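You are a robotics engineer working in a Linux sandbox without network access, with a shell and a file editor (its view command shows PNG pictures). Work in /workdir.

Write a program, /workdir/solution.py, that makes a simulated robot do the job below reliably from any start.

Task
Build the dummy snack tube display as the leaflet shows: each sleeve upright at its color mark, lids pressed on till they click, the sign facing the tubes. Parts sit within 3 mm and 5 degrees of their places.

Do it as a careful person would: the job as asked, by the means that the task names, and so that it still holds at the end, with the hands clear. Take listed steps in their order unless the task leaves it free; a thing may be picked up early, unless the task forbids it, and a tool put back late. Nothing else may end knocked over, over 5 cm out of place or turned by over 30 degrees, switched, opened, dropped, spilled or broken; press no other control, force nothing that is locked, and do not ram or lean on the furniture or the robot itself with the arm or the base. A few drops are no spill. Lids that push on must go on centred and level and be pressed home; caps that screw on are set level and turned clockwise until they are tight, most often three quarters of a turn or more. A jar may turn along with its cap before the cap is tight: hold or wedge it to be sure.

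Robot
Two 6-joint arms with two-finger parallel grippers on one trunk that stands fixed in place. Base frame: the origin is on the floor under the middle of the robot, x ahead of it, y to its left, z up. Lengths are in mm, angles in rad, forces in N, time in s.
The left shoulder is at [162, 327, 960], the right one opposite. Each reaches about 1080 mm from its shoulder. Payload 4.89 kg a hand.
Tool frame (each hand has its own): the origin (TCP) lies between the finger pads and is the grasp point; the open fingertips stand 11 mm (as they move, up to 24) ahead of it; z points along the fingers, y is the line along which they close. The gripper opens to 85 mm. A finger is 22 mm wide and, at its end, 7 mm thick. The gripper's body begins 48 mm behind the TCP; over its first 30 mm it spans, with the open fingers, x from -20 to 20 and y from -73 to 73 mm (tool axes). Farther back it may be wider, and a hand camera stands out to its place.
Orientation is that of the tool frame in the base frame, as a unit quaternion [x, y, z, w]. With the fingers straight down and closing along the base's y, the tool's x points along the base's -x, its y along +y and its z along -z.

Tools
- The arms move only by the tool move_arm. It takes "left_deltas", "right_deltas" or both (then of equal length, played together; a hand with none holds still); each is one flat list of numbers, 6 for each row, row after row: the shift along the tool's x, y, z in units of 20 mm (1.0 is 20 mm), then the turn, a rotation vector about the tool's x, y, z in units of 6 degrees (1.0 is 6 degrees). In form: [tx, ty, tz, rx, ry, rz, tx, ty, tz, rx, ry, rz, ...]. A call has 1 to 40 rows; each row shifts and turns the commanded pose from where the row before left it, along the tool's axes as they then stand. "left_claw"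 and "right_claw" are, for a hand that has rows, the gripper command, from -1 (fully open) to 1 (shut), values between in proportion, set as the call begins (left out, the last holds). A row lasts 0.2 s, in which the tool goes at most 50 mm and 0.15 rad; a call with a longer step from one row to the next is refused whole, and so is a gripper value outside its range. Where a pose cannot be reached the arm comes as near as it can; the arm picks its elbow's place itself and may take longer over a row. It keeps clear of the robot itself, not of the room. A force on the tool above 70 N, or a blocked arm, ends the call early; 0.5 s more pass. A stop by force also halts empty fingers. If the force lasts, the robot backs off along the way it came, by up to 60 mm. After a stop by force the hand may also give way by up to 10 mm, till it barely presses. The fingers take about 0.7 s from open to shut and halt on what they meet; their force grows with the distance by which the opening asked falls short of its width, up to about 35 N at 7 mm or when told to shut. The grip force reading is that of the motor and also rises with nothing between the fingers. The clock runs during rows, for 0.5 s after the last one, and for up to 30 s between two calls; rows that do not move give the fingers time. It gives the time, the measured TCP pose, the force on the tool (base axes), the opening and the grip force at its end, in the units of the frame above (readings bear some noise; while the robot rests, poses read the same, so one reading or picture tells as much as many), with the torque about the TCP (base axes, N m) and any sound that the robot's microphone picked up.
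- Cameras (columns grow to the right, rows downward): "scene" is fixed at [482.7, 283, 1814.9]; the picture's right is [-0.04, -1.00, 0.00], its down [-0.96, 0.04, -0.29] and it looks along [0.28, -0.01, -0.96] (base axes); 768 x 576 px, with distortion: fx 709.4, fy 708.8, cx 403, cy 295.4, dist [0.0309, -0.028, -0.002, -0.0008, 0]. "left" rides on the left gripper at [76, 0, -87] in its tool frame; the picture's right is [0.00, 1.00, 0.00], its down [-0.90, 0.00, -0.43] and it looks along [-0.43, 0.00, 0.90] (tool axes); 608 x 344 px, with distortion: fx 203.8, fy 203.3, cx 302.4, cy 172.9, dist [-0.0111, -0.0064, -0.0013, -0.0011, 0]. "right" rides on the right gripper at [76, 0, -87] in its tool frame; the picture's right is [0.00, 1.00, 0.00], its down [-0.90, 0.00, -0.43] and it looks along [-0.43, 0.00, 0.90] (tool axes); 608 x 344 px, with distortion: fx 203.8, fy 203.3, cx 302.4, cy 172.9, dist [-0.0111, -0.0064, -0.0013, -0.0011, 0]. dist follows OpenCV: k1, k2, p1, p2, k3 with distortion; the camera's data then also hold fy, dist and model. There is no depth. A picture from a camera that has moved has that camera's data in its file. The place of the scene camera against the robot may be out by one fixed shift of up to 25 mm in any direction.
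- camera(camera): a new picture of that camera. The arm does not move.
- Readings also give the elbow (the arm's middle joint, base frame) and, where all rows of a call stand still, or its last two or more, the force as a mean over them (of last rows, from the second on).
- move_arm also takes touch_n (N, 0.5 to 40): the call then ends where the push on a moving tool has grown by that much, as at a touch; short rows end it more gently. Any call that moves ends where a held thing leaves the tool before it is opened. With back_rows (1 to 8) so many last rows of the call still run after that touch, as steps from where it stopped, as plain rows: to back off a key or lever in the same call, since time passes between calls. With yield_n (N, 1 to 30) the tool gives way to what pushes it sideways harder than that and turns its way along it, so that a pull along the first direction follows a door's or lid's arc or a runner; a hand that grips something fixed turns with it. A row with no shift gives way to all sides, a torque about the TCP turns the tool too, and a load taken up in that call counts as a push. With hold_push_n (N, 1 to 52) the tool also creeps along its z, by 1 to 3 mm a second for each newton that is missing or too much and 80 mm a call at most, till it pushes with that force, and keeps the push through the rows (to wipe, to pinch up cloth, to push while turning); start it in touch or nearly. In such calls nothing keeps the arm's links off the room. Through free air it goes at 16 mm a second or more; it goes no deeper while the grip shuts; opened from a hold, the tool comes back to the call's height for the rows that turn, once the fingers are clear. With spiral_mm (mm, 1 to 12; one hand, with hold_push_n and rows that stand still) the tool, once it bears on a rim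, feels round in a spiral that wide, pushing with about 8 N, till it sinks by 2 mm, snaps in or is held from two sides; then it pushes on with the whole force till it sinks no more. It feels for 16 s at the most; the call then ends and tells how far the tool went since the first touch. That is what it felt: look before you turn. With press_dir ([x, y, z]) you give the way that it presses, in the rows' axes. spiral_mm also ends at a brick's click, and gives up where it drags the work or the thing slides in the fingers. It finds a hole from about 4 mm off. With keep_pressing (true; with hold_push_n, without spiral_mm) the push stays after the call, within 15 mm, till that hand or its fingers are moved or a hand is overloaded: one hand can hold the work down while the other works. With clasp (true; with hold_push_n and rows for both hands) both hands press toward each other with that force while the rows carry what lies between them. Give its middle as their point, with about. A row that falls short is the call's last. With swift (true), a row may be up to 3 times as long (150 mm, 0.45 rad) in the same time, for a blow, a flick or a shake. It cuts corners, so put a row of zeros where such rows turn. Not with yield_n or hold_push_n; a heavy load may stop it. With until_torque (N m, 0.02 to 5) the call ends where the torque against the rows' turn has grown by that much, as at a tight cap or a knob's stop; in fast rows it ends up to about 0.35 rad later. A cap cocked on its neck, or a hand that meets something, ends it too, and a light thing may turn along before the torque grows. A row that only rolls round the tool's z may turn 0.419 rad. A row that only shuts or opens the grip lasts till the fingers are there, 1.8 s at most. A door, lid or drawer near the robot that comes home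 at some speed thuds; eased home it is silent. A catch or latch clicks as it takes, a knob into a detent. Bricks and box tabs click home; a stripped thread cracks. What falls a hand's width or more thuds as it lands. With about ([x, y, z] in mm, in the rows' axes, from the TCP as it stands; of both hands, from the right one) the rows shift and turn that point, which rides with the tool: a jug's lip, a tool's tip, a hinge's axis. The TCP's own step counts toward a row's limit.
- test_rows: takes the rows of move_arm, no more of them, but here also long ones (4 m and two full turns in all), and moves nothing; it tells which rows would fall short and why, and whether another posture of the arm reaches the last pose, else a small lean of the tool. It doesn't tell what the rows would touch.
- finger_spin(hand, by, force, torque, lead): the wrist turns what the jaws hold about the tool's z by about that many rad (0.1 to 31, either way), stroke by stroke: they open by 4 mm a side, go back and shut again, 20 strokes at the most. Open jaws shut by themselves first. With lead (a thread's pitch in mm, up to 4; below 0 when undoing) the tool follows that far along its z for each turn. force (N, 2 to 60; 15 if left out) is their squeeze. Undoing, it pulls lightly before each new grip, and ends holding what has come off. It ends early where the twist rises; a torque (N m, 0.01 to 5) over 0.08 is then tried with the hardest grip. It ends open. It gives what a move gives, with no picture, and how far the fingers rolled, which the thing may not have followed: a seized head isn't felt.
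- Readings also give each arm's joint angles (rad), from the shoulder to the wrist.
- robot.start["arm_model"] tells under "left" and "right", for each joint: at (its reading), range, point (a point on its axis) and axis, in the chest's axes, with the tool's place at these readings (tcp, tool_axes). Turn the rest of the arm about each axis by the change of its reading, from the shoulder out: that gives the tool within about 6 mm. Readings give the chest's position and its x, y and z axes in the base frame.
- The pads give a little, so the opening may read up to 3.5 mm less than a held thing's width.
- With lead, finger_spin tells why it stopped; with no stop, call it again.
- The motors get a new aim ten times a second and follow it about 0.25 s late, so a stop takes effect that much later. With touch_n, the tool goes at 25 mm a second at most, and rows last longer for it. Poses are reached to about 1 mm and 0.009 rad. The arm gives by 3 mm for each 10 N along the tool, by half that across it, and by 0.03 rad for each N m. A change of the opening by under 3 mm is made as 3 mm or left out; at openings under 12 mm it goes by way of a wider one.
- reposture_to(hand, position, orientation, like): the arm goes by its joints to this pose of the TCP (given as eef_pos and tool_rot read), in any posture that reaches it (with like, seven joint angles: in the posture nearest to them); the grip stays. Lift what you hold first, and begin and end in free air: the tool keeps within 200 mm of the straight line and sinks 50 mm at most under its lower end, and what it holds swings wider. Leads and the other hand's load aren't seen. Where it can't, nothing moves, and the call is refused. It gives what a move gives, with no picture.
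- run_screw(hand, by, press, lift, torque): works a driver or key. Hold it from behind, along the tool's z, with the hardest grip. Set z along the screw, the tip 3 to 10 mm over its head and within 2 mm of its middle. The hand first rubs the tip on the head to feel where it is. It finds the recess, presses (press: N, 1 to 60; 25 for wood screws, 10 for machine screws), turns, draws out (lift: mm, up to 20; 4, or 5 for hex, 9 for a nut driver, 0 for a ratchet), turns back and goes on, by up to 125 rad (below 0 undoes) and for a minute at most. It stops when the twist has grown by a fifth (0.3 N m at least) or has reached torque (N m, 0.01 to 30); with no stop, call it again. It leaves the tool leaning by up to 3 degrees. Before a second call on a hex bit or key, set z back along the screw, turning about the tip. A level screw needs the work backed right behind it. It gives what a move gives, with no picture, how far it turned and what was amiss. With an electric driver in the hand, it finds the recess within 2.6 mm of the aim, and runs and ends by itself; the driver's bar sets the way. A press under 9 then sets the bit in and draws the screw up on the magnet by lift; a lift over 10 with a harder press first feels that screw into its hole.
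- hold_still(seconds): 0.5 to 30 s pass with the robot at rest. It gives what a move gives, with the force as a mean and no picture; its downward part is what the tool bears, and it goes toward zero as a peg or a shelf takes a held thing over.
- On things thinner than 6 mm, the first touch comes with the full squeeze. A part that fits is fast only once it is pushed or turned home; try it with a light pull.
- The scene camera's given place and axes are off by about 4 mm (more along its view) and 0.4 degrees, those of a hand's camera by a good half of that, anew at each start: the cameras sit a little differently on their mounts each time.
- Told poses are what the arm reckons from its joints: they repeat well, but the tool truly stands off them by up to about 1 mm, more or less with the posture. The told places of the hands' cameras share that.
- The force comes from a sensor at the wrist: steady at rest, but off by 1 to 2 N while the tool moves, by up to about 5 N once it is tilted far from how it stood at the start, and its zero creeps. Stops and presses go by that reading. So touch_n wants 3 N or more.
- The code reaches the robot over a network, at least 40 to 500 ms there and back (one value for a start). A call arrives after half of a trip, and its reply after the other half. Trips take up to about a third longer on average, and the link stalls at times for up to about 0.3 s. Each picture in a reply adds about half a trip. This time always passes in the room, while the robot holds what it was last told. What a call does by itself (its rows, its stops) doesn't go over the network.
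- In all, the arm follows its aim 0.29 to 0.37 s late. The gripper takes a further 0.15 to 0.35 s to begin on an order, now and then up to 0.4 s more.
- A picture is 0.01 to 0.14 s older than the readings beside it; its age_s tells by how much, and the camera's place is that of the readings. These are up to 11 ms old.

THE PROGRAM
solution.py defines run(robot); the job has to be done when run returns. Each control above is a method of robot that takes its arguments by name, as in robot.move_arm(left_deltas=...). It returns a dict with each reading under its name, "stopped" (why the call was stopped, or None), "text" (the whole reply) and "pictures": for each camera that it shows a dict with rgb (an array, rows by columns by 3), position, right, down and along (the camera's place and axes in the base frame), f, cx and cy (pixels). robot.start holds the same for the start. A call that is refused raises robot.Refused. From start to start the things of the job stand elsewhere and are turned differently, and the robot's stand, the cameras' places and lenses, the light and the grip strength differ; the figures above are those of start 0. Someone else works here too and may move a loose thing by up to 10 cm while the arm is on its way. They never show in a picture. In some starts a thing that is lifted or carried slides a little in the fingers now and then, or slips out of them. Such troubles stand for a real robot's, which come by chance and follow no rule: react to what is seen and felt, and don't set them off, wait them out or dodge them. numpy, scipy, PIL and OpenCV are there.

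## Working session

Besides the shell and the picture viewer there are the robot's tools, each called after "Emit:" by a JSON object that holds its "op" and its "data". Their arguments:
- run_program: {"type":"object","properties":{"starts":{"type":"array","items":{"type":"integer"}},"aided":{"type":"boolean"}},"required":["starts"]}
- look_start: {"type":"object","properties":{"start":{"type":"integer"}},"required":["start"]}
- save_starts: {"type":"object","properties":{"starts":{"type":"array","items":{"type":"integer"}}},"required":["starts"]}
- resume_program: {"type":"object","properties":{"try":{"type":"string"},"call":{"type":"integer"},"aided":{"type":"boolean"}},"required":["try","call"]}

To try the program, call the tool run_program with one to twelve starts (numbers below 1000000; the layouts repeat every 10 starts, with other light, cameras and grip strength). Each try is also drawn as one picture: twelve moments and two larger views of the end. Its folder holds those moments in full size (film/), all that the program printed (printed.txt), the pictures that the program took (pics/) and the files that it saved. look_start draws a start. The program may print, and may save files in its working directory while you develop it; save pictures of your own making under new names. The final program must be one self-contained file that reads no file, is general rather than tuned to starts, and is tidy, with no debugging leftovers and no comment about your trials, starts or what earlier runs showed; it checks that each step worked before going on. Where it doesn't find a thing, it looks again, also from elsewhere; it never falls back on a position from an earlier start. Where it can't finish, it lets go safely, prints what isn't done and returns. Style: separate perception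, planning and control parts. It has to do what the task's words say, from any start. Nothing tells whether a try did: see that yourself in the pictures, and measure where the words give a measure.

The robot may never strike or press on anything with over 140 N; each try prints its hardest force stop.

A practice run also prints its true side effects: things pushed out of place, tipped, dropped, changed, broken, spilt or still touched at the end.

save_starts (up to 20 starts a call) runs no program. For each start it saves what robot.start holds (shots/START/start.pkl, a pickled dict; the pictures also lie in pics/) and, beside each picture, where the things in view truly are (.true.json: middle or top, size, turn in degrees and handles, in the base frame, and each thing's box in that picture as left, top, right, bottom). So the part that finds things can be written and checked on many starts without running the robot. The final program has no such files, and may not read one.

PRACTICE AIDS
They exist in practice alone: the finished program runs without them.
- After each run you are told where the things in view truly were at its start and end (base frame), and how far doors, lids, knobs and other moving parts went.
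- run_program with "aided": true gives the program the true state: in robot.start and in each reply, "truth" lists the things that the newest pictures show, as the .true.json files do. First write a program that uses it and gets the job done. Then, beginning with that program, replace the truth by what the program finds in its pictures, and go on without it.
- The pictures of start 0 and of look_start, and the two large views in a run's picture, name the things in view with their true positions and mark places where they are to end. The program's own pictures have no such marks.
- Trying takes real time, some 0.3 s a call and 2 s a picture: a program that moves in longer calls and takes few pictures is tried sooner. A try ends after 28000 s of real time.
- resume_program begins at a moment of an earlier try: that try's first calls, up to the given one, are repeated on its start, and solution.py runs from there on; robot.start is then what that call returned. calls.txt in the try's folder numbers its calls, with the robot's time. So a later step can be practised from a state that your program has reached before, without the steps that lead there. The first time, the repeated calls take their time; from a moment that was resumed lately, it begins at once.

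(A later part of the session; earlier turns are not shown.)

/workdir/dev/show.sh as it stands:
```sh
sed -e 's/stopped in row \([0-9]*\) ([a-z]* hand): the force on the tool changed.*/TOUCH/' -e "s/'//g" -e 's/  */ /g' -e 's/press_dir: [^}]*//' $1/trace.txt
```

```bash
cd /workdir; bash dev/show.sh runs/008_start19 | awk '/== sleeve green/,/== sleeve pink/' | cut -c1-200 | head -22; bash dev/show.sh runs/008_start4 | awk '/== sleeve blue/,/NOW/' | cut -c1-170|head -12;  bash dev/show.sh runs/008_start12 | awk '/== core green/,/NOW/' | cut -c1-170 | sed -n '5,8p'; bash dev/show.sh runs/008_start15 | awk '/== lid blue/,/result/' | cut -c1-170 | sed -n '2,14p'; for s in 1 3 4 7 12 15 18 19; do grep -h "claw': 1.0} .* w2[12]" runs/008_start$s/trace.txt | head -1 | sed 's/.* w/w/'; done
```

```text
== sleeve green [764. 606. 740.]
plan [ 0. 30. 0.]
 . 233.4 l n12 {} p[764. 606.1 871.8] e[0. 0.1 0.39] r[2. 1. 3.] F[-0.1 -0.1 -0.5] T[ 0.04 0. -0.01] w85.1 g0.0 
 . 235.3 l n3 {left_claw: -0.84} p[763.9 606.1 871.9] e[-0.1 0.1 0.49] r[2. 1. 3.] F[-0.2 0. -0.5] T[ 0.03 -0.01 -0.01] w78.3 g0.0 
 . 238.5 l n4 {touch_n: 8} p[763.9 606.7 817.6] e[-0.1 0.7 1.19] r[2. 1. 3.] F[ 0.1 -0.2 -0.2] T[0.05 0.03 0. ] w78.3 g0.1 
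 . 241.3 l n3 {left_claw: -0.11} p[764. 606.7 818.1] e[0. 0.7 1.69] r[2. 1. 3.] F[-0.2 -0.2 2.4] T[0.04 0.05 0. ] w51.7 g21.4 
 . 243.4 l n5 {} p[763.7 606.3 851.7] e[-0.3 0.3 0.29] r[2. 1. 3.] F[ 0.3 0.3 -0.7] T[-0.03 0.04 -0.02] w51.7 g22.0 
 inhand [ 0.4 0.7 -0.4] tilt 0
 . 248.5 l n20 {} p[765.9 282.8 939.8] e[-0.68 -0. -0.41] r[ 2. 0. -0.] F[ 0.8 -0.1 -0.6] T[0.03 0.11 0. ] w51.7 g22.0 
 inhand [ 0.51 0.8 -0.3 ] tilt 0
 . 250.0 l n2 {} p[765.9 283.2 932.7] e[-0.68 0.4 0.49] r[2. 0. 0.] F[-0.1 0.5 -0.8] T[-0.05 -0.01 0.01] w51.7 g21.6 
 . 251.1 l n2 {} p[767. 282.9 930.7] e[-0.66 -0.1 0.49] r[2. 0. 0.] F[-0.3 0.3 -0.8] T[-0.03 -0.04 -0.01] w51.7 g21.6 
 . 252.8 l n31 {touch_n: 5} p[767. 282.9 924.8] e[-0.66 -0.1 85.08] r[2. 0. 0.] F[ 0.6 -0.3 0.3] T[-0.01 0.05 0.01] w51.7 g21.7 TOUCH 
 above seat 81.59063752486838
 . 270.1 l n5 {hold_push_n: 9, spiral_mm: 3} p[764.8 283.5 924. ] e[-2.2 0.6 -0.8] r[ -2. -6. -20.] F[ 0.9 -1.8 7.4] T[-0.09 -0.11 -0.01] w51.3 g21.3 [the left tool went since the first touch: [-2.3, 
 above seat [-1.78 0.7 80.79]
 . 271.4 l n17 {touch_n: 7} p[764.8 284. 923.5] e[ 0. 0.5 83.29] r[-2. -6. -6.] F[-0.3 0.2 0. ] T[ 0.06 -0.01 -0.02] w51.7 g21.3 TOUCH 
 above seat [-1.78 1.2 80.29]
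 . 273.3 l n3 {left_claw: -0.55} p[763.8 284.2 923.6] e[-1. 0.2 0.1] r[0. 8. 8.] F[ 0. 0.3 -0.7] T[-0.01 0.02 -0.01] w66.5 g0.1 
 . 275.1 l n5 {} p[763.8 284.2 978.4] e[-1. 0.2 -0.1] r[0. 8. 8.] F[ 0.1 0.1 -0.7] T[ 0.02 0.03 -0.01] w66.5 g0.1 
 . 276.9 l n3 {left_claw: -1.0} p[763.8 284.2 978.3] e[-1. 0.2 -0.2] r[0. 8. 8.] F[ 0. 0.1 -0.7] T[ 0.02 0. -0.01] w85.1 g0.1 
MOVED green sleeve [765. 283. 862.] -> [622. 98. 736.]
== sleeve blue [694. 665. 740.]
plan [ 0. 30. -20.]
 . 344.9 l n14 {} p[694. 666.5 872.1] e[0. 1.5 0.69] r[-2. 1. 0.] F[ 0.6 -0.1 0.3] T[0.02 0.08 0. ] w84.8 g0.0 
 . 347.1 l n3 {left_claw: -0.84} p[694.1 666.4 872.2] e[0.1 1.4 0.79] r[-2. 1. 0.] F[ 0.7 -0.3 0.3] T[0.04 0.09 0. ] w77.9 g0.1 
 . 350.3 l n4 {touch_n: 8} p[694.2 666.5 817.5] e[0.2 1.5 1.09] r[-2. 1. -2.] F[ 0.7 -0.3 0.6] T[0.04 0.11 0. ] w77.9 g0.1 
 . 352.6 l n3 {left_claw: -0.11} p[694.1 666.6 818. ] e[0.1 1.6 1.59] r[-6. -2. -2.] F[0.2 0.2 3.2] T[-0.06 0.08 0. ] w52.1 g21.2 
 . 354.8 l n5 {} p[694.5 665.6 852.4] e[0.5 0.6 0.99] r[-4. -1. -2.] F[ 0.7 -0.1 -0.6] T[ 0. 0.1 -0.01] w52.1 g21.4 
 inhand [-0.48 -0.45 0.4 ] tilt 0
 . 358.0 l n27 {} p[769.9 558.4 966.9] e[-97.71 337.31 26.69] r[ 2. 2. 616.] F[ 0.8 -0.1 0. ] T[0.01 0.11 0. ] w47.2 g0.0 stopped in row 11 (left hand): the held thing le
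TROUBLE stopped in row 11 (left hand): the held thing left the tool; the commanded pose is now the measured one
 . 360.3 l n3 {left_claw: -1.0} p[769.9 558.1 966.7] e[ 0. -0.3 -0.2] r[-2. -2. -2.] F[0.6 0.1 0.1] T[-0.01 0.09 0. ] w85.3 g0.0 
 . 363.6 l n12 {} p[770. 558. 997.] e[ 0.1 -0.4 0.1] r[-2. -2. -2.] F[ 0.7 -0.1 -0.2] T[0.01 0.09 0. ] w85.3 g0.0 
 . 121.9 l n4 {touch_n: 8} p[710.2 683.7 812.6] e[-0.8 -0.3 -0.91] r[-3. 3. 5.] F[ 0.3 -0.3 0.1] T[0.03 0.04 0. ] w72.5 g0.1 
 . 124.0 l n3 {left_claw: 0.34} p[710.2 683.7 812.8] e[-0.8 -0.3 -0.71] r[-3. 3. 5.] F[ 0. -0.2 0.5] T[ 0.06 -0.02 0.02] w46.7 g37.3 
 . 125.5 l n5 {} p[710. 683.4 848.1] e[-1. -0.6 -0.41] r[-2. 6. 5.] F[ 0.3 -0.4 -0.3] T[ 0.05 0.06 -0.01] w28.1 g0.1 stopped in row 5 (left hand): the held thing left the
 inhand [-0.78 2.16 35.3 ] tilt 0
plan [-27. 140. 10.]
 . 449.7 l n25 {} p[970.8 -10.7 819.7] e[ 0.35 -0.84 0.47] r[-6. 1. -3.] F[-0.9 0.5 2.1] T[ 0.05 -0.02 0.02] w85.3 g0.1 
 . 451.7 l n3 {left_claw: -0.95} p[970.7 -10.7 819.7] e[ 0.25 -0.84 0.47] r[-6. 1. -3.] F[-0.8 0.2 2.2] T[ 0.08 -0.01 0.03] w85.3 g0.0 
 . 455.0 l n4 {touch_n: 8} p[970.5 -10.7 764.8] e[ 0.05 -0.84 0.57] r[-6. 1. -3.] F[-0.4 0.1 2.2] T[0.1 0.05 0.02] w85.3 g0.1 
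 . 457.6 l n3 {left_claw: -0.22} p[970.5 -10.8 765. ] e[ 0.05 -0.94 0.77] r[-6. 1. -3.] F[-0.5 0.2 2.4] T[0.11 0.04 0.03] w58.0 g20.3 
 . 459.9 l n5 {} p[970.6 -10.8 799.4] e[ 0.15 -0.94 0.17] r[-6. 1. -3.] F[-0.7 -0.3 1.4] T[ 0.13 -0.04 0.01] w58.0 g20.6 
 inhand [-0.25 0.06 0.32] tilt 0
 . 466.7 l n27 {} p[759.2 384.2 890.7] e[ 0.29 -0.19 -0.33] r[ 0. 1. -2.] F[ 0.7 0.2 -0.8] T[-0.04 0.14 0.06] w58.0 g20.8 
 inhand [-3.35 0.65 1.32] tilt 1
 . 468.5 l n2 {} p[759.1 383.9 882.7] e[ 0.19 -0.49 -0.33] r[ 0. 1. -2.] F[ 0.6 0.4 -0.7] T[-0.05 0.13 0.07] w58.0 g20.4 
 . 469.8 l n2 {} p[758.2 384.8 881.8] e[ 0.32 -0.74 0.77] r[ 0. 1. -2.] F[ 0.6 0.3 -0.5] T[-0.07 0.13 0.06] w58.0 g20.3 
 . 471.2 l n7 {touch_n: 5} p[758.4 384.8 880.3] e[ 0.52 -0.74 19.04] r[ 0. 1. -2.] F[ 0.8 0.3 -0.5] T[-0.05 0.14 0.07] w58.0 g20.8 TOUCH 
 above seat 15.271192093788727
w21.9 g28.4  
w22.0 g28.3  
w22.1 g38.5  
w21.9 g34.9  
w22.0 g38.4  
w22.0 g34.8  
w22.1 g33.8  
w21.7 g40.7  
```

```bash
cd /workdir; ls; ls dev runs; cat dev/p0_head.py
```

```text
dev
pics
runs
shots
solution.py
start0
tmp
dev:
dbg.py
e1.py
e2.py
e3.py
lib0.py
logs.py
m1.py
mont.py
p0_head.py
p2_plan.py
p3_ctl.py
show.sh
t2.py
t_kin.py

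runs:
002_start7
003_start0
004_start0
005_start0
006_start0
007_start0
008_start1
008_start12
008_start15
008_start18
008_start19
008_start3
008_start4
008_start7
"""Builds the snack tube display: weights, cores, sleeves, lids, then the sign.

The file has five parts: the model of the things, perception, planning, control and the job.
Lengths are in mm, angles in rad, forces in N, places in the robot's base frame.
"""
import math
from dataclasses import dataclass, field

import cv2
import numpy as np
from scipy.spatial.transform import Rotation

# ======================================================================================
# The things
# ======================================================================================

UP = np.array([0.0, 0.0, 1.0])
NOMINAL_TABLE_Z = 740.0
COLORS = ("green", "pink", "blue")

STAND_HALF = (135.0, 60.0)
STAND_HEIGHT = 22.5
POCKET_X = {"green": -87.0, "pink": 0.0, "blue": 87.0}
POCKET_Y, POCKET_RADIUS, POCKET_DEPTH = -14.0, 27.7, 4.7
MARK_HALF, MARK_Y = 26.0, -46.0
SLOT_Y, SLOT_HALF, SLOT_DEPTH = 46.0, (101.0, 2.0), 18.0

SIGN_HALF, SIGN_HEIGHT, SIGN_THICKNESS = 100.0, 180.0, 3.0
REST_HALF, REST_HEIGHT, REST_FLOOR = (60.0, 28.0), 21.0, 5.0
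LEAFLET_DEPTH, LEAFLET_HEIGHT = 190.0, 268.0

DISC_HEIGHT, KNOB_RADIUS = 9.0, 11.0


@dataclass(frozen=True)
class Shape:
    """A round part: its size, where and how hard it is gripped, and how it joins the display."""
    radius: float
    height: float
    grip_width: float
    tip_height: float       # of the fingertips over the part's foot
    squeeze: float          # how far the opening asked falls short of the width
    seat: float             # of its foot over the pocket's floor, once it is home
    entry: float            # the same, where it first meets what it goes on


SHAPES = {
    "weight": Shape(27.0, 29.0, 22.0, 11.0, 22.0, 0.0, POCKET_DEPTH),
    "core": Shape(24.0, 83.0, 48.0, 52.0, 20.0, DISC_HEIGHT, 29.0),
    "sleeve": Shape(27.0, 86.0, 54.0, 56.0, 7.0, DISC_HEIGHT, DISC_HEIGHT + 83.0),
    "lid": Shape(29.5, 15.0, 59.0, 2.0, 7.0, DISC_HEIGHT + 74.0, DISC_HEIGHT + 86.0),
}


def wrap(angle):
    return (angle + np.pi) % (2 * np.pi) - np.pi


def unit(v):
    return v / np.maximum(np.linalg.norm(v, axis=-1, keepdims=True), 1e-9)


def heading(angle):
    return np.array([math.cos(angle), math.sin(angle), 0.0])


def turn_z(angle):
    c, s = math.cos(angle), math.sin(angle)
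    return np.array([[c, -s, 0.0], [s, c, 0.0], [0.0, 0.0, 1.0]])


def turn(vector):
    return Rotation.from_rotvec(vector).as_matrix()


@dataclass(frozen=True, eq=False)
class Frame:
    """A place and its axes (the columns of R)."""
    p: np.ndarray
    R: np.ndarray = field(default_factory=lambda: np.eye(3))

    def __matmul__(self, other):
        return Frame(self.p + self.R @ other.p, self.R @ other.R)

    def inverse(self):
        return Frame(-self.R.T @ self.p, self.R.T)

    def to_world(self, points):
        return np.asarray(points, float) @ self.R.T + self.p

    def to_local(self, points):
        return (np.asarray(points, float) - self.p) @ self.R

    def shifted(self, by):
        return Frame(self.p + by, self.R)

    @property
    def yaw(self):
        return math.atan2(self.R[1, 0], self.R[0, 0])

    @property
    def tilt(self):
        return math.acos(np.clip(self.R[2, 2], -1, 1))


def standing(x, y, z, yaw=0.0):
    return Frame(np.array([x, y, z], float), turn_z(yaw))


def fingertip_reach(opening):
    """How far the fingertips stand ahead of the TCP; they swing on a parallel linkage."""
    return math.sqrt(57.5 ** 2 - (opening / 2 - 5.7) ** 2) - 33.0


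def hand_balls(opening):
    """The hand as balls (x, y, z, radius) in the tool frame."""
    half, tip = opening / 2, fingertip_reach(opening)
    balls = []
    for side in (-1, 1):
        for x in (-7.0, 0.0, 7.0):
            balls += [(x, side * (half + 3.7), tip - back, 4.0) for back in (4, 11, 18, 26)]
        for x in (-6.0, 6.0):
            balls += [(x, side * (half + 8), tip - 27, 7.5), (x, side * (half + 10), tip - 40, 9.5),
                      (x, side * (half + 22), tip - 51, 9.5)]
        for share in (0.3, 0.65, 1.0):
            z = (tip - 51) * (1 - share) - 84 * share
            balls += [(x, side * ((half + 22) * (1 - share) + 52 * share), z, 12.0) for x in (-8.0, 8.0)]
        balls += [(0.0, side * 22, -82.0, 22.0)]
    balls += [(0.0, 0.0, -105.0, 41.0), (0.0, 0.0, -140.0, 46.0)]
    balls += [(82.0, 0.0, -97.0, 22.0), (55.0, 0.0, -112.0, 12.0)]
    balls += [(-48.0, y, z, 22.0) for y in (-15.0, 15.0) for z in (-112.0, -132.0)]
    return np.array(balls)
```

```bash
cd /workdir; cat dev/p2_plan.py dev/p3_ctl.py dev/dbg.py
```

```text
# ======================================================================================
# Planning
# ======================================================================================

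FLIP = np.diag([-1.0, 1.0, -1.0])


def tool_frames(poses):
    """Places and axes for rows of (x, y, z, yaw, lean, roll).

    With all angles zero the fingers point down and the hand's camera looks along +x. The lean
    is about the closing line: above zero it lowers the camera, below zero it raises it.
    """
    poses = np.atleast_2d(poses)
    axes = Rotation.from_euler("ZYX", poses[:, 3:] * [1, -1, 1]).as_matrix() @ FLIP
    return poses[:, :3], axes


def tool_frame(place, yaw, lean=0.0, roll=0.0):
    places, axes = tool_frames(np.r_[place, yaw, lean, roll])
    return Frame(places[0], axes[0])


def tool_pose(frame):
    return np.r_[frame.p, Rotation.from_matrix(frame.R @ FLIP).as_euler("ZYX") * [1, -1, 1]]


class Arm:
    """Kinematics of one arm in its elbow-up posture; the left arm mirrors the right one."""

    def __init__(self, name, start):
        model = start["arm_model"][name]
        point, axis = np.array(model["point"]), np.array(model["axis"])
        across = axis[1]
        wrist = point[6] + axis[6] * ((point[5] - point[6]) @ axis[6])

        def span(a, b):
            return np.linalg.norm(b - a - across * ((b - a) @ across))

        self.name = name
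        self.mount = np.array(start["chest position"]) + point[0]
        self.mirror = np.array([1.0, -np.sign(point[0][1]), 1.0])
        self.upper, self.fore = span(point[1], point[3]), span(point[3], point[4])
        self.longest = self.upper + self.fore - 4.0
        self.offset = abs((wrist - point[0]) @ across)
        self.link = np.linalg.norm(wrist - point[5])
        self.tool = np.linalg.norm(np.array(model["tcp"]) - wrist)
        self.roll_limit = model["range"][6][1]

    def solve(self, places, axes):
        """For each pose: the reach to spare (mm; below zero it fails), the last joint, the links."""
        z, x = axes[:, :, 2] * self.mirror, axes[:, :, 0] * self.mirror
        wrist = (places - self.mount) * self.mirror - self.tool * z
        far = np.maximum(np.hypot(wrist[:, 0], wrist[:, 1]), self.offset + 1)
        swing = np.arctan2(wrist[:, 1], wrist[:, 0]) - np.arcsin(self.offset / far)
        out = np.stack([np.cos(swing), np.sin(swing), 0 * swing], 1)
        across = np.cross(UP, out)
        link = unit(np.cross(z, across))
        knee = wrist - self.link * link
        hinge = knee - self.offset * across
        r, h = (hinge * out).sum(1), hinge[:, 2]
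        span = np.hypot(r, h)
        bend = np.arccos(np.clip((span ** 2 + self.upper ** 2 - self.fore ** 2) / (2 * span * self.upper), -1, 1))
        rise = np.arctan2(h, r) + bend
        elbow = self.upper * (np.cos(rise)[:, None] * out + np.sin(rise)[:, None] * UP)
        roll = np.arctan2(-(np.cross(z, link) * x).sum(1), -(link * x).sum(1))
        spare = np.minimum.reduce([
            self.longest - span, span - 230.0, r - 120.0,
            500 * (self.roll_limit - 0.07 - np.abs(roll)),
            500 * (0.85 - np.abs((z * across).sum(1))),
            500 * (1.3 - np.abs(swing))])
        links = np.stack([wrist + 55 * z, wrist, knee, hinge, 0.75 * hinge + 0.25 * elbow,
                          0.5 * (hinge + elbow), 0.25 * hinge + 0.75 * elbow, elbow], 1)
        return spare, roll, links * self.mirror + self.mount

    def spare(self, frames):
        return self.solve(np.array([f.p for f in frames]), np.array([f.R for f in frames]))[0].min()

    def to_polar(self, pose):
        """(distance, bearing, z, yaw, lean, roll) about the mount, the yaw as the wrist can reach it."""
        dx, dy = pose[:2] - self.mount[:2]
        distance, bearing = math.hypot(dx, dy), math.atan2(dy, dx)
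        roll = self.solve(*tool_frames(pose))[1][0]
        middle = bearing - self.mirror[1] * roll
        return np.r_[distance, bearing, pose[2], middle + wrap(pose[3] - middle), pose[4:]]

    def from_polar(self, polar):
        poses = np.array(np.atleast_2d(polar), float)
        distance, bearing = poses[:, 0].copy(), poses[:, 1].copy()
        poses[:, 0] = self.mount[0] + distance * np.cos(bearing)
        poses[:, 1] = self.mount[1] + distance * np.sin(bearing)
        return poses


LINK_RADII = np.array([50.0, 66.0, 66.0, 66.0, 50.0, 50.0, 50.0, 75.0])


class Obstacles:
    """Upright cylinders, boxes and the leaflet's slope, as a signed distance."""

    def __init__(self):
        self.cylinders, self.boxes, self.slopes = [], [], []

    def add_cylinder(self, foot, radius, height):
        self.cylinders.append((foot[0], foot[1], radius, foot[2] + height))

    def add_box(self, frame, half):
        self.boxes.append((frame, np.array(half, float)))

    def add_slope(self, frame, half_width):
        self.slopes.append((frame, half_width))

    def distance(self, points):
        best = np.full(points.shape[:-1], 1e3)
        for x, y, radius, top in self.cylinders:
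            side, over = np.hypot(points[..., 0] - x, points[..., 1] - y) - radius, points[..., 2] - top
            best = np.minimum(best, np.hypot(np.maximum(side, 0), np.maximum(over, 0))
                              + np.minimum(np.maximum(side, over), 0))
        for frame, half in self.boxes:
            gap = np.abs(frame.to_local(points)) - half
            best = np.minimum(best, np.linalg.norm(np.maximum(gap, 0), axis=-1) + np.minimum(gap.max(-1), 0))
        for frame, half_width in self.slopes:
            local = frame.to_local(points)
            face = local[..., 1:] @ unit(np.array([-LEAFLET_HEIGHT, LEAFLET_DEPTH]))
            best = np.minimum(best, np.maximum.reduce([
                face, np.abs(local[..., 0]) - half_width, local[..., 2] - LEAFLET_HEIGHT]))
        return best


def part_balls(kind):
    """A part as balls in its own frame, whose origin is the middle of its foot."""
    if kind == "sign":
        return np.array([(x, 0.0, z, 5.0) for x in np.linspace(-95, 95, 9) for z in (5, 45, 90, 135, 175)])
    shape = SHAPES[kind]
    r = shape.radius - 5
    levels = np.linspace(5, shape.height - 5, 4) if shape.height > 40 else [5.0]
    return np.array([(r * math.cos(a), r * math.sin(a), z, 5.5)
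                     for a in np.arange(10) * np.pi / 5 for z in levels] + [(0, 0, 5, 5.5)])


class Planner:
    """Checks poses and finds ways for one arm among the obstacles."""

    def __init__(self, arm, obstacles, table_z):
        self.arm, self.obstacles, self.table_z = arm, obstacles, table_z

    def clearance(self, places, axes, balls):
        """The least gap of the given tool-frame balls and of the arm's links, for each pose."""
        links = self.arm.solve(places, axes)[2]
        centres = np.einsum("nij,bj->nbi", axes, balls[:, :3]) + places[:, None]
        gaps = self.obstacles.distance(centres) - balls[:, 3]
        link_gaps = np.minimum(self.obstacles.distance(links), links[..., 2] - self.table_z) - LINK_RADII
        return np.minimum(gaps.min(1), link_gaps.min(1))

    def rate(self, frames, balls):
        """The reach to spare and the clearance over some tool frames."""
        places, axes = np.array([f.p for f in frames]), np.array([f.R for f in frames])
        spare = self.arm.solve(places, axes)[0].min()
        return spare, (self.clearance(places, axes, balls).min() if spare >= 0 else -1e3)

    def _sample(self, corners, step):
        pieces = [corners[0][None]]
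        for a, b in zip(corners, corners[1:]):
            change = np.abs(b - a)
            length = np.linalg.norm([change[0], change[1] * max(a[0], b[0]), change[2]])
            count = math.ceil(max(length / step, np.linalg.norm(change[3:]) / 0.125) - 1e-3)
            if count:
                pieces.append(a + (b - a) * (np.arange(1, count + 1) / count)[:, None])
        return self.arm.from_polar(self._within_reach(np.vstack(pieces)))

    def _within_reach(self, polar):
        """Draws polar poses in toward the mount as far as the arm's length asks."""
        polar = np.array(np.atleast_2d(polar))
        for _ in range(4):
            links = self.arm.solve(*tool_frames(self.arm.from_polar(polar)))[2]
            beyond = np.linalg.norm(links[:, 3] - self.arm.mount, axis=1) - self.arm.longest
            if beyond.max() <= -0.2:
                break
            polar[:, 0] -= np.where(beyond > -0.2, 1.1 * (beyond + 0.5), 0)
        return polar

    def _is_free(self, corners, balls, margin):
        poses = self._sample(corners, 14.0)
        places, axes = tool_frames(poses)
        spare, roll, _ = self.arm.solve(places, axes)
        if spare.min() < min(0.0, spare[0] - 0.5) or np.abs(np.diff(roll, prepend=roll[0])).max() > 1:
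            return False
        gaps = self.clearance(places, axes, balls)
        gone = np.r_[0, np.cumsum(np.linalg.norm(np.diff(places, axis=0), axis=1))]
        needed = np.minimum.reduce([np.full(len(gaps), margin), gaps[0] - 1 + 0.1 * gone,
                                    gaps[-1] - 1 + 0.1 * (gone[-1] - gone)])
        return bool((gaps >= needed).all())

    def way(self, start, goal, balls, margin=18.0, keep_low=False):
        """Corners of a free way between two tool frames, or None.

        With keep_low it prefers going round things to going over them, so that a part
        that slips out has not far to fall.
        """
        a, b = self.arm.to_polar(tool_pose(start)), self.arm.to_polar(tool_pose(goal))
        options = []
        levels = np.arange(max(a[2], b[2]), self.table_z + 520, 25.0)
        for level in np.r_[levels, max(a[2], b[2])]:
            over_a, over_b = a.copy(), b.copy()
            over_a[2] = over_b[2] = level
            options.append((level, over_a, over_b, None))
        for level, over_a, over_b, _ in list(options):
            options.append((level + (30 if keep_low else 110), over_a, over_b, 480.0))
        for _, over_a, over_b, inside in sorted(options, key=lambda option: option[0]):
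            over_a, over_b = self._within_reach([over_a, over_b])
            corners = [a, over_a, over_b, b]
            if inside:
                corners[2:2] = [np.r_[min(inside, over_a[0]), over_a[1:]], np.r_[min(inside, over_b[0]), over_b[1:]]]
            if self._is_free(corners, balls, margin):
                return corners
        return None

    def frames_along(self, corners, step):
        return [Frame(p, R) for p, R in zip(*tool_frames(self._sample(corners, step)))][1:]


# ======================================================================================
# Control
# ======================================================================================

class Trouble(Exception):
    """A step did not go as planned."""


class Lost(Trouble):
    """The held part has left the fingers."""


class Hand:
    """Moves one hand and keeps its readings."""

    def __init__(self, rig, name):
        self.rig, self.name = rig, name
        self.arm = Arm(name, rig.robot.start)
        self.aim = self.frame
        self.asked = 85.0

    def _reading(self, key):
        return self.rig.readings[f"{self.name}_{key}"]

    @property
    def frame(self):
        return Frame(np.array(self._reading("eef_pos"), float),
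                     Rotation.from_quat(self._reading("tool_rot")).as_matrix())

    @property
    def force(self):
        return np.array(self._reading("contact_force"), float)

    @property
    def torque(self):
        return np.array(self._reading("torque"), float)

    @property
    def opening(self):
        return float(self._reading("width"))

    def _call(self, rows, **options):
        options[f"{self.name}_deltas"] = [float(v) for v in np.ravel(rows)]
        self.rig.readings = self.rig.robot.move_arm(**options)
        DBG.call(self, rows, options)
        return self.rig.readings["stopped"]

    def follow(self, frames, rest=0, **options):
        """Runs through tool frames, one a row. Returns why it stopped early, or None."""
        rows = []
        for frame in frames:
            step = self.aim.inverse() @ frame
            rows.append(np.r_[step.p / 20, Rotation.from_matrix(step.R).as_rotvec() / math.radians(6)])
            self.aim = frame
        rows += [np.zeros(6)] * rest
        for first in range(0, len(rows), 40):
            stopped = self._call(rows[first:first + 40], **options)
            if stopped:
                self.aim = self.frame
                return stopped
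        if np.linalg.norm(self.aim.p - self.frame.p) > 4 or "hold_push_n" in options:
            self.aim = self.frame
        return None

    def line(self, goal, step=25.0, **options):
        """Goes straight to a tool frame."""
        start = self.aim
        spin = Rotation.from_matrix(start.R.T @ goal.R).as_rotvec()
        count = max(1, math.ceil(np.linalg.norm(goal.p - start.p) / step), math.ceil(np.linalg.norm(spin) / 0.1))
        shares = np.arange(1, count + 1) / count
        return self.follow([Frame(start.p + s * (goal.p - start.p), start.R @ turn(s * spin)) for s in shares],
                           **options)

    def settle(self, goal, tolerance=0.25):
        """Brings the measured pose onto a nearby goal, in free air."""
        for _ in range(3):
            now = self.frame
            shift, twist = goal.p - now.p, goal.R @ now.R.T
            if np.linalg.norm(shift) < tolerance and Rotation.from_matrix(twist).magnitude() < 0.003:
                break
            stopped = self.line(Frame(self.aim.p + shift, twist @ self.aim.R), step=6.0, rest=2)
            if stopped:
                return stopped
        return None

    def grip(self, opening):
        """Sets the fingers' opening and waits for them."""
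        self.asked = float(np.clip(opening, 0, 85))
        self._call(np.zeros((3, 6)), **{f"{self.name}_claw": 1 - self.asked / 42.5})
        return self.opening

    def picture(self):
        return self.rig.robot.camera(camera=self.name)["pictures"][self.name]


class Rig:
    """The robot: its newest readings and its two hands."""

    def __init__(self, robot):
        self.robot, self.readings = robot, robot.start
        self.hands = {name: Hand(self, name) for name in ("left", "right")}


import pickle, time
np.set_printoptions(precision=2, suppress=True, linewidth=220)
class DBG:
    log=[]; verbose=True
    @staticmethod
    def call(h,rows,options):
        if not DBG.verbose: return
        r=h.rig.readings
        o={k:(round(v,2) if isinstance(v,float) else v) for k,v in options.items() if 'deltas' not in k and k!='press_dir'}
        extra=[l for l in r['text'].split('\n') if not l.startswith(('left_','right_','chest','time_s','left joints','right joints','stopped'))]
        e=Rotation.from_matrix(h.frame.R@h.aim.R.T).as_rotvec()*1000
        print(f"   . {r['time_s']} {h.name[0]} n{len(rows)} {o} p{h.frame.p} e{h.frame.p-h.aim.p} r{e.round(0)} F{h.force} T{h.torque} w{h.opening} g{h._reading('gripper_force')}",('TOUCH' if 'changed by as much' in (r['stopped'] or '') else (r['stopped'] or '')[:150]),extra or '')
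    @staticmethod
    def keep(tag,cam,reply,readings,**info):
        p=dict(reply['pictures'][cam]); p['rgb']=cv2.imencode('.png',np.asarray(p['rgb']),[cv2.IMWRITE_PNG_COMPRESSION,1])[1]
        DBG.log.append(dict(tag=tag,cam=cam,pic=p,truth=reply.get('truth'),readings={k:v for k,v in readings.items() if k not in('pictures','text','truth')},**info))
    @staticmethod
    def save():
        pickle.dump(DBG.log,open('log.pkl','wb'))
import builtins
_trace=open('trace.txt','w')
def print(*a,**k):
    builtins.print(*a,file=_trace,flush=True)
```

```bash
cd /workdir; cat dev/e2.py; cat dev/logs.py dev/m1.py dev/show.sh dev/mont.py
```

```text
def grasp_frame(kind, foot, yaw, lean):
    shape = SHAPES[kind]
    axes = tool_frame(np.zeros(3), yaw, lean).R
    tip = fingertip_reach(shape.grip_width)
    if shape.height > 40:
        pad, height = np.array([0, 0, tip - 15.0]), shape.tip_height + 15.0
    else:
        pad = np.array([13.0 * lean, 0, tip])
        height = shape.tip_height + (11 - abs(pad[0])) * abs(math.sin(lean))
    return Frame(foot + height * UP - axes @ pad, axes)

def load_balls(kind, grip):
    b = part_balls(kind).copy(); b[:, :3] = grip.to_world(b[:, :3]); return b

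class X:
    def __init__(s, robot):
        s.robot=robot; s.rig=Rig(robot); s.things=[]; s.tz=740.; s.stand=None; s.leaflet=None; s.rest=None
        s.absorb(robot.start['truth'])
    def absorb(s,T):
        s.T=T
        for t in T:
            c=np.array(t['centre']); n=t['name']; yaw=math.radians(t['yaw'])
            if n=='display stand': s.stand=standing(c[0],c[1],s.tz,yaw)
            elif n not in('sign rest','display sign','tube lid','wooden core','ballast weight') and 'sleeve' not in n: pass
            elif n=='sign rest': s.rest=standing(c[0],c[1],s.tz,yaw-np.pi/2)
            else:
                kind=n.split()[-1]; col=n.split()[0] if kind=='sleeve' else None
                foot=np.r_[c[:2],t['foot_top_z'][0]]
                same=[x for x in s.things if x['kind']==kind and x['col']==col]
                mx=1 if kind in('sleeve','sign') else 3
                near=sorted(same,key=lambda x:np.linalg.norm(x['foot']-foot))
                if near and (np.linalg.norm(near[0]['foot']-foot)<30 or len(same)>=mx):
                    x=near[0]
                    if np.linalg.norm(near[0]['foot']-foot)>=30:
                        cands=[y for y in near if not y['placed'] and not any(u['name']==n and np.linalg.norm(np.array(u['centre'][:2])-y['foot'][:2])<30 for u in T)]
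                        held=[y for y in same if y.get('held')]
                        if held: x=held[0]
                        elif cands: x=cands[0]; print('MOVED',n,x['foot'],'->',foot)
                    x.update(foot=foot,yaw=yaw,tilt=t['tilt'])
                else: s.things.append(dict(kind=kind,col=col,foot=foot,yaw=yaw,tilt=t['tilt'],placed=False))
    def pic(s,cam,tag,**info):
        r=s.robot.camera(camera=cam); DBG.keep(tag,cam,r,s.rig.readings,**info); s.absorb(r['truth']); return r
    def planner(s,h,skip=()):
        o=Obstacles()
        for t in s.things:
            if any(t is k for k in skip): continue
            if t['kind']=='sign': o.add_box(standing(*t['foot'][:2],t['foot'][2]+90,t['yaw']),(100,6,90))
            else: o.add_cylinder(t['foot'],SHAPES[t['kind']].radius,SHAPES[t['kind']].height)
        o.add_box(s.stand.shifted(11*UP),(135,60,11))
        if s.rest: o.add_box(s.rest.shifted(10*UP),(60,28,11))
        if s.stand.p[1]>0: o.add_slope(standing(1020,330,740,-np.pi/2),260)
        else: o.add_slope(standing(1015*.8,-700,740,-np.pi/2-.9),330) if False else None
        return Planner(h.arm,o,s.tz)
    def travel(s,h,goal,skip=(),load=None,rest=2,margin=18):
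        balls=hand_balls(h.opening)
        if load is not None: balls=np.vstack([balls,load])
        P=s.planner(h,skip); w=P.way(h.aim,goal,balls,margin)
        if w is None: raise Trouble('no way')
        st=h.follow(P.frames_along(w,28 if load is not None else 40),rest=rest)
        if st: raise Trouble(st)
    def pocket(s,col): return s.stand.to_world([POCKET_X[col],POCKET_Y,STAND_HEIGHT-POCKET_DEPTH])
    def plan(s,h,t,col):
        sh=SHAPES[t['kind']]; P=s.planner(h,[t]); op=min(85,sh.grip_width+24); best=None
        below=[x for x in s.things if x['placed']==col]
        P2=s.planner(h,[t]+below)
        for lean in np.radians([0,-12,-20,-27,-34,20,30,-42,40]):
            picks=[];puts=[]
            for yaw in np.radians(np.arange(-180,180,10)):
                g=grasp_frame(t['kind'],t['foot'],yaw,lean)
                sp,cl=P.rate([g,g.shifted(25*UP),g.shifted(55*UP)],hand_balls(op))
                if sp>3 and cl>5: picks.append((min(cl,25)+min(sp,15)*.5-3*abs(h.arm.solve(g.p[None],g.R[None])[1][0]),yaw))
                g=grasp_frame(t['kind'],s.pocket(col)+sh.seat*UP,yaw,lean)
                hb=hand_balls(sh.grip_width+12)
                sp,cl=P2.rate([g,g.shifted((sh.entry-sh.seat+30)*UP)],hb[hb[:,2]<0] if t['kind']=='weight' else hb)
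                if sp>3 and cl>3: puts.append((min(cl,20)+min(sp,15)*.5-3*abs(h.arm.solve(g.p[None],g.R[None])[1][0]),yaw))
            if picks and puts: return lean,max(picks)[1],max(puts)[1]
        raise Trouble('no grasp')
    def part(s,h,t,col):
        kind=t['kind']; sh=SHAPES[kind]; print('==',kind,col,t['foot'])
        op=min(85,sh.grip_width+24)
        for k in range(3):
            lean,y1,y2=s.plan(h,t,col); f0=t['foot'].copy()
            g=grasp_frame(kind,t['foot'],y1,lean); print('plan',np.degrees([lean,y1,y2]))
            s.travel(h,g.shifted(55*UP)); s.pic(h.name,'pick_'+kind)
            if np.linalg.norm(t['foot']-f0)<3: break
        h.grip(op)
        h.line(g,touch_n=8,rest=1); s.pic(h.name,'around_'+kind)
        h.grip(sh.grip_width-sh.squeeze); s.pic(h.name,'grip_'+kind); t['held']=True
        grip=h.frame.inverse()@Frame(t['foot'].copy())
        st=h.line(h.aim.shifted(35*UP),step=12,rest=2); s.pic(h.name,'lift_'+kind)
        def inhand():
            print('   inhand',h.frame.to_local(t['foot'])-grip.p,'tilt',t['tilt'])
        inhand()
        if st: raise Trouble(st)
        goal=grasp_frame(kind,s.pocket(col)+(sh.entry+14)*UP,y2,lean)
        s.travel(h,goal,[t],load_balls(kind,grip),margin=12); s.pic(h.name,'over_'+kind,col=col); inhand()
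        below=[x for x in s.things if x['placed']==col]
        tgt=s.pocket(col)
        seat=grasp_frame(kind,tgt+sh.seat*UP,y2,lean)
        h.line(seat.shifted((sh.entry-sh.seat+6)*UP),rest=1)
        e=tgt-(h.frame@grip).p; h.line(h.aim.shifted(np.r_[e[:2],-2]),rest=1)
        h.line(h.aim.shifted((seat.p[2]-3-h.frame.p[2])*UP),step=3,touch_n=5)
        print('   above seat',h.frame.p[2]-seat.p[2])
        d=[float(v) for v in h.frame.R.T@-UP]
        if kind=='lid':
            s.pic(h.name,'touch_'+kind,col=col)
            if h.frame.p[2]-seat.p[2]>3: h.follow([],rest=6,hold_push_n=10,press_dir=d); print('   above seat',h.frame.p[2]-seat.p[2])
        elif h.frame.p[2]-seat.p[2]>3.5:
            h.follow([],rest=5,hold_push_n=9,spiral_mm=3,press_dir=d)
            print('   above seat',h.frame.p-seat.p)
            h.line(Frame(np.r_[h.frame.p[:2],seat.p[2]-3],seat.R),step=5,touch_n=7)
            print('   above seat',h.frame.p-seat.p)
        h.grip(sh.grip_width+12); t['held']=False
        h.line(h.aim.shifted(55*UP),rest=2); h.grip(85); s.pic(h.name,'after_'+kind,col=col)
        t['placed']=col; print('   result',s.stand.to_local(t['foot']),t['tilt'])
        if kind=='lid':
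            top=tgt+(sh.seat+15)*UP; h.grip(0)
            s.travel(h,tool_frame(top+(24.3+12)*UP,y2*0),margin=8)
            h.line(h.aim.shifted(-15*UP),step=3,touch_n=4); print('   tip over top',h.frame.p[2]-24.3-top[2])
            for F in (30,40):
                h.follow([],rest=6,hold_push_n=F); print('   tip over top',h.frame.p[2]-24.3-top[2])
                if 'heard' in s.rig.readings['text']: break
            h.line(h.aim.shifted(50*UP),rest=2); h.grip(85); s.pic(h.name,'pressed',col=col); print('   result',s.stand.to_local(t['foot']),t['tilt'])

def run(robot):
    s=X(robot)
    try:
        main=min(s.rig.hands.values(),key=lambda h:np.linalg.norm(h.arm.mount-s.stand.p)); other=[h for h in s.rig.hands.values() if h is not main][0]
        for h in (other,main):
            b=-0.6*h.arm.mirror[1]
            s.travel(h,tool_frame(h.arm.mount+380*heading(b)+140*UP,0))
        s.pic('scene','parked')
        h=main; c=s.stand.p+22*UP; b=math.atan2(*(c-h.arm.mount)[1::-1])
        for yaw,lean,z in ((0,0,150),(1.57,0,150),(-1.57,0,150),(-1.57,-.4,110),(0,-.4,110),(0,.25,110),(0.8,0,70),(2.6,0,100)):
            f=tool_frame(np.zeros(3),b+yaw,lean); cam=f.to_world([76,0,-87]); d=f.R@np.array([-.2,0,.98]); 
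            k=(z+cam[2])/-d[2]; g=Frame(c-k*d-cam,f.R)
            try:
                if s.planner(h).rate([g],hand_balls(85))[1]<15: continue
                s.travel(h,g); s.pic(h.name,'cal')
            except Trouble as e: print(e)
        for kind in ('weight','core','sleeve','lid'):
            for col in COLORS:
                ts=[t for t in s.things if t['kind']==kind and not t['placed'] and t['col'] in(None,col)]
                for k in range(2):
                    try: s.part(h,ts[0],col); break
                    except Trouble as e:
                        print('TROUBLE',e); s.pic(h.name,'trouble'); h.grip(85); h.line(h.aim.shifted(30*UP),rest=10); s.pic(h.name,'trouble'); s.travel(h,tool_frame(h.arm.mount+380*heading(0)+140*UP,0)); s.pic('scene','trouble'); print('  NOW',ts[0]); ts[0]['held']=False
                        if ts[0]['tilt']>10 or k: ts[0]['placed']='lost'; break
            s.pic('scene','stage')
    except Trouble as e:
        print('TROUBLE',e); s.pic(h.name,'trouble'); s.pic('scene','trouble')
    finally:
        DBG.save()
import pickle,cv2,numpy as np,sys,glob
sys.path.insert(0,'/workdir/dev')
from mont import mont
def load(run):
    L=pickle.load(open(glob.glob(f'/workdir/runs/{run}*')[0]+'/log.pkl','rb'))
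    for e in L: e['pic']['rgb']=cv2.imdecode(e['pic']['rgb'],1)
    return L
if __name__=='__main__':
    L=load(sys.argv[1]); ims=[]
    for t in sys.argv[4:]:
        for i,e in enumerate(L):
            if e['tag']==t or str(i)==t:
                im=e['pic']['rgb'][:,:,::-1].copy()
                if im.shape[0]>400: im=cv2.resize(im,(459,344),interpolation=cv2.INTER_AREA)
                cv2.putText(im,f"{i} {e['tag']}",(4,14),0,.5,(0,255,255),1); ims.append(im)
    mont(ims,int(sys.argv[2]),'/workdir/tmp/m.png',float(sys.argv[3]))
import pickle,cv2,numpy as np,sys,json
sys.path.insert(0,'dev')
from mont import mont
def proj(p,P):
    R=np.array([p['right'],p['down'],p['along']]); c=(P-p['position'])@R.T
    x=c[...,0]/c[...,2];y=c[...,1]/c[...,2];k1,k2,p1,p2,k3=p['dist'];r2=x*x+y*y;g=1+k1*r2+k2*r2*r2
    return np.stack([p['f']*(x*g+2*p1*x*y+p2*(r2+2*x*x))+p['cx'],p['fy']*(y*g+p1*(r2+2*y*y)+2*p2*x*y)+p['cy']],-1)
L=pickle.load(open('runs/003_start0/log.pkl','rb'))
ims=[]
for tag,c,r in L:
    if tag in('stand870','stand800','slot790'):
        p=r['pictures'][c]; a=np.radians(-88)
        u,v=np.meshgrid(np.arange(-150,150,.25),np.arange(70,-70,-.25))
        P=np.stack([809+u*np.cos(a)-v*np.sin(a),293+u*np.sin(a)+v*np.cos(a),763+0*u],-1)
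        m=proj(p,P).astype(np.float32)
        im=cv2.remap(p['rgb'][:,:,::-1],m[...,0],m[...,1],cv2.INTER_CUBIC)
        for k in range(-150,150,10): cv2.line(im,((k+150)*4,0),((k+150)*4,12 if k%50 else 25),(0,0,255),1)
        for k in range(-70,70,10): cv2.line(im,(0,(70-k)*4),(12 if k%50 else 25,(70-k)*4),(0,0,255),1)
        ims.append(im)
mont(ims[1:],1,'tmp/m.png')
for tag,c,r in L:
    for t in r['truth']:
        if t['name']=='leaflet': print(t);break
    else: continue
    break
for s in range(10):
    T=json.load(open(f'shots/{s}/pics/000_scene.true.json'))['things']
    print(s,[ (t['name'].split()[-1][:2],int(np.hypot(t['centre'][0]-60,t['centre'][1]-420)),int(np.hypot(t['centre'][0]-60,t['centre'][1]+420))) for t in T if 'stand' in t['name'] or 'display sign' in t['name'] or min(np.hypot(t['centre'][0]-60,abs(t['centre'][1])-420),999)>900])
sed -e 's/stopped in row \([0-9]*\) ([a-z]* hand): the force on the tool changed.*/TOUCH/' -e "s/'//g" -e 's/  */ /g' -e 's/press_dir: [^}]*//' $1/trace.txt
import sys,pickle,cv2,numpy as np
def mont(ims,cols,out,scale=1):
    h=max(i.shape[0] for i in ims); w=max(i.shape[1] for i in ims)
    ims=[np.pad(i,((0,h-i.shape[0]),(0,w-i.shape[1]),(0,0))) for i in ims]
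    while len(ims)%cols: ims.append(np.zeros_like(ims[0]))
    M=np.vstack([np.hstack(ims[i:i+cols]) for i in range(0,len(ims),cols)])
    if scale!=1: M=cv2.resize(M,None,fx=scale,fy=scale,interpolation=cv2.INTER_CUBIC if scale>1 else cv2.INTER_AREA)
    cv2.imwrite(out,M)
if __name__=='__main__':
    L=pickle.load(open(sys.argv[1]+'/log.pkl','rb')); tags=sys.argv[4:]
    ims=[]
    for t in tags:
        for tag,c,r in L:
            if tag==t:
                im=r['pictures'][c]['rgb'][:,:,::-1].copy(); cv2.putText(im,tag,(4,14),0,.5,(0,255,255),1); ims.append(im)
    mont(ims,int(sys.argv[2]),'/workdir/tmp/m.png',float(sys.argv[3]))
```

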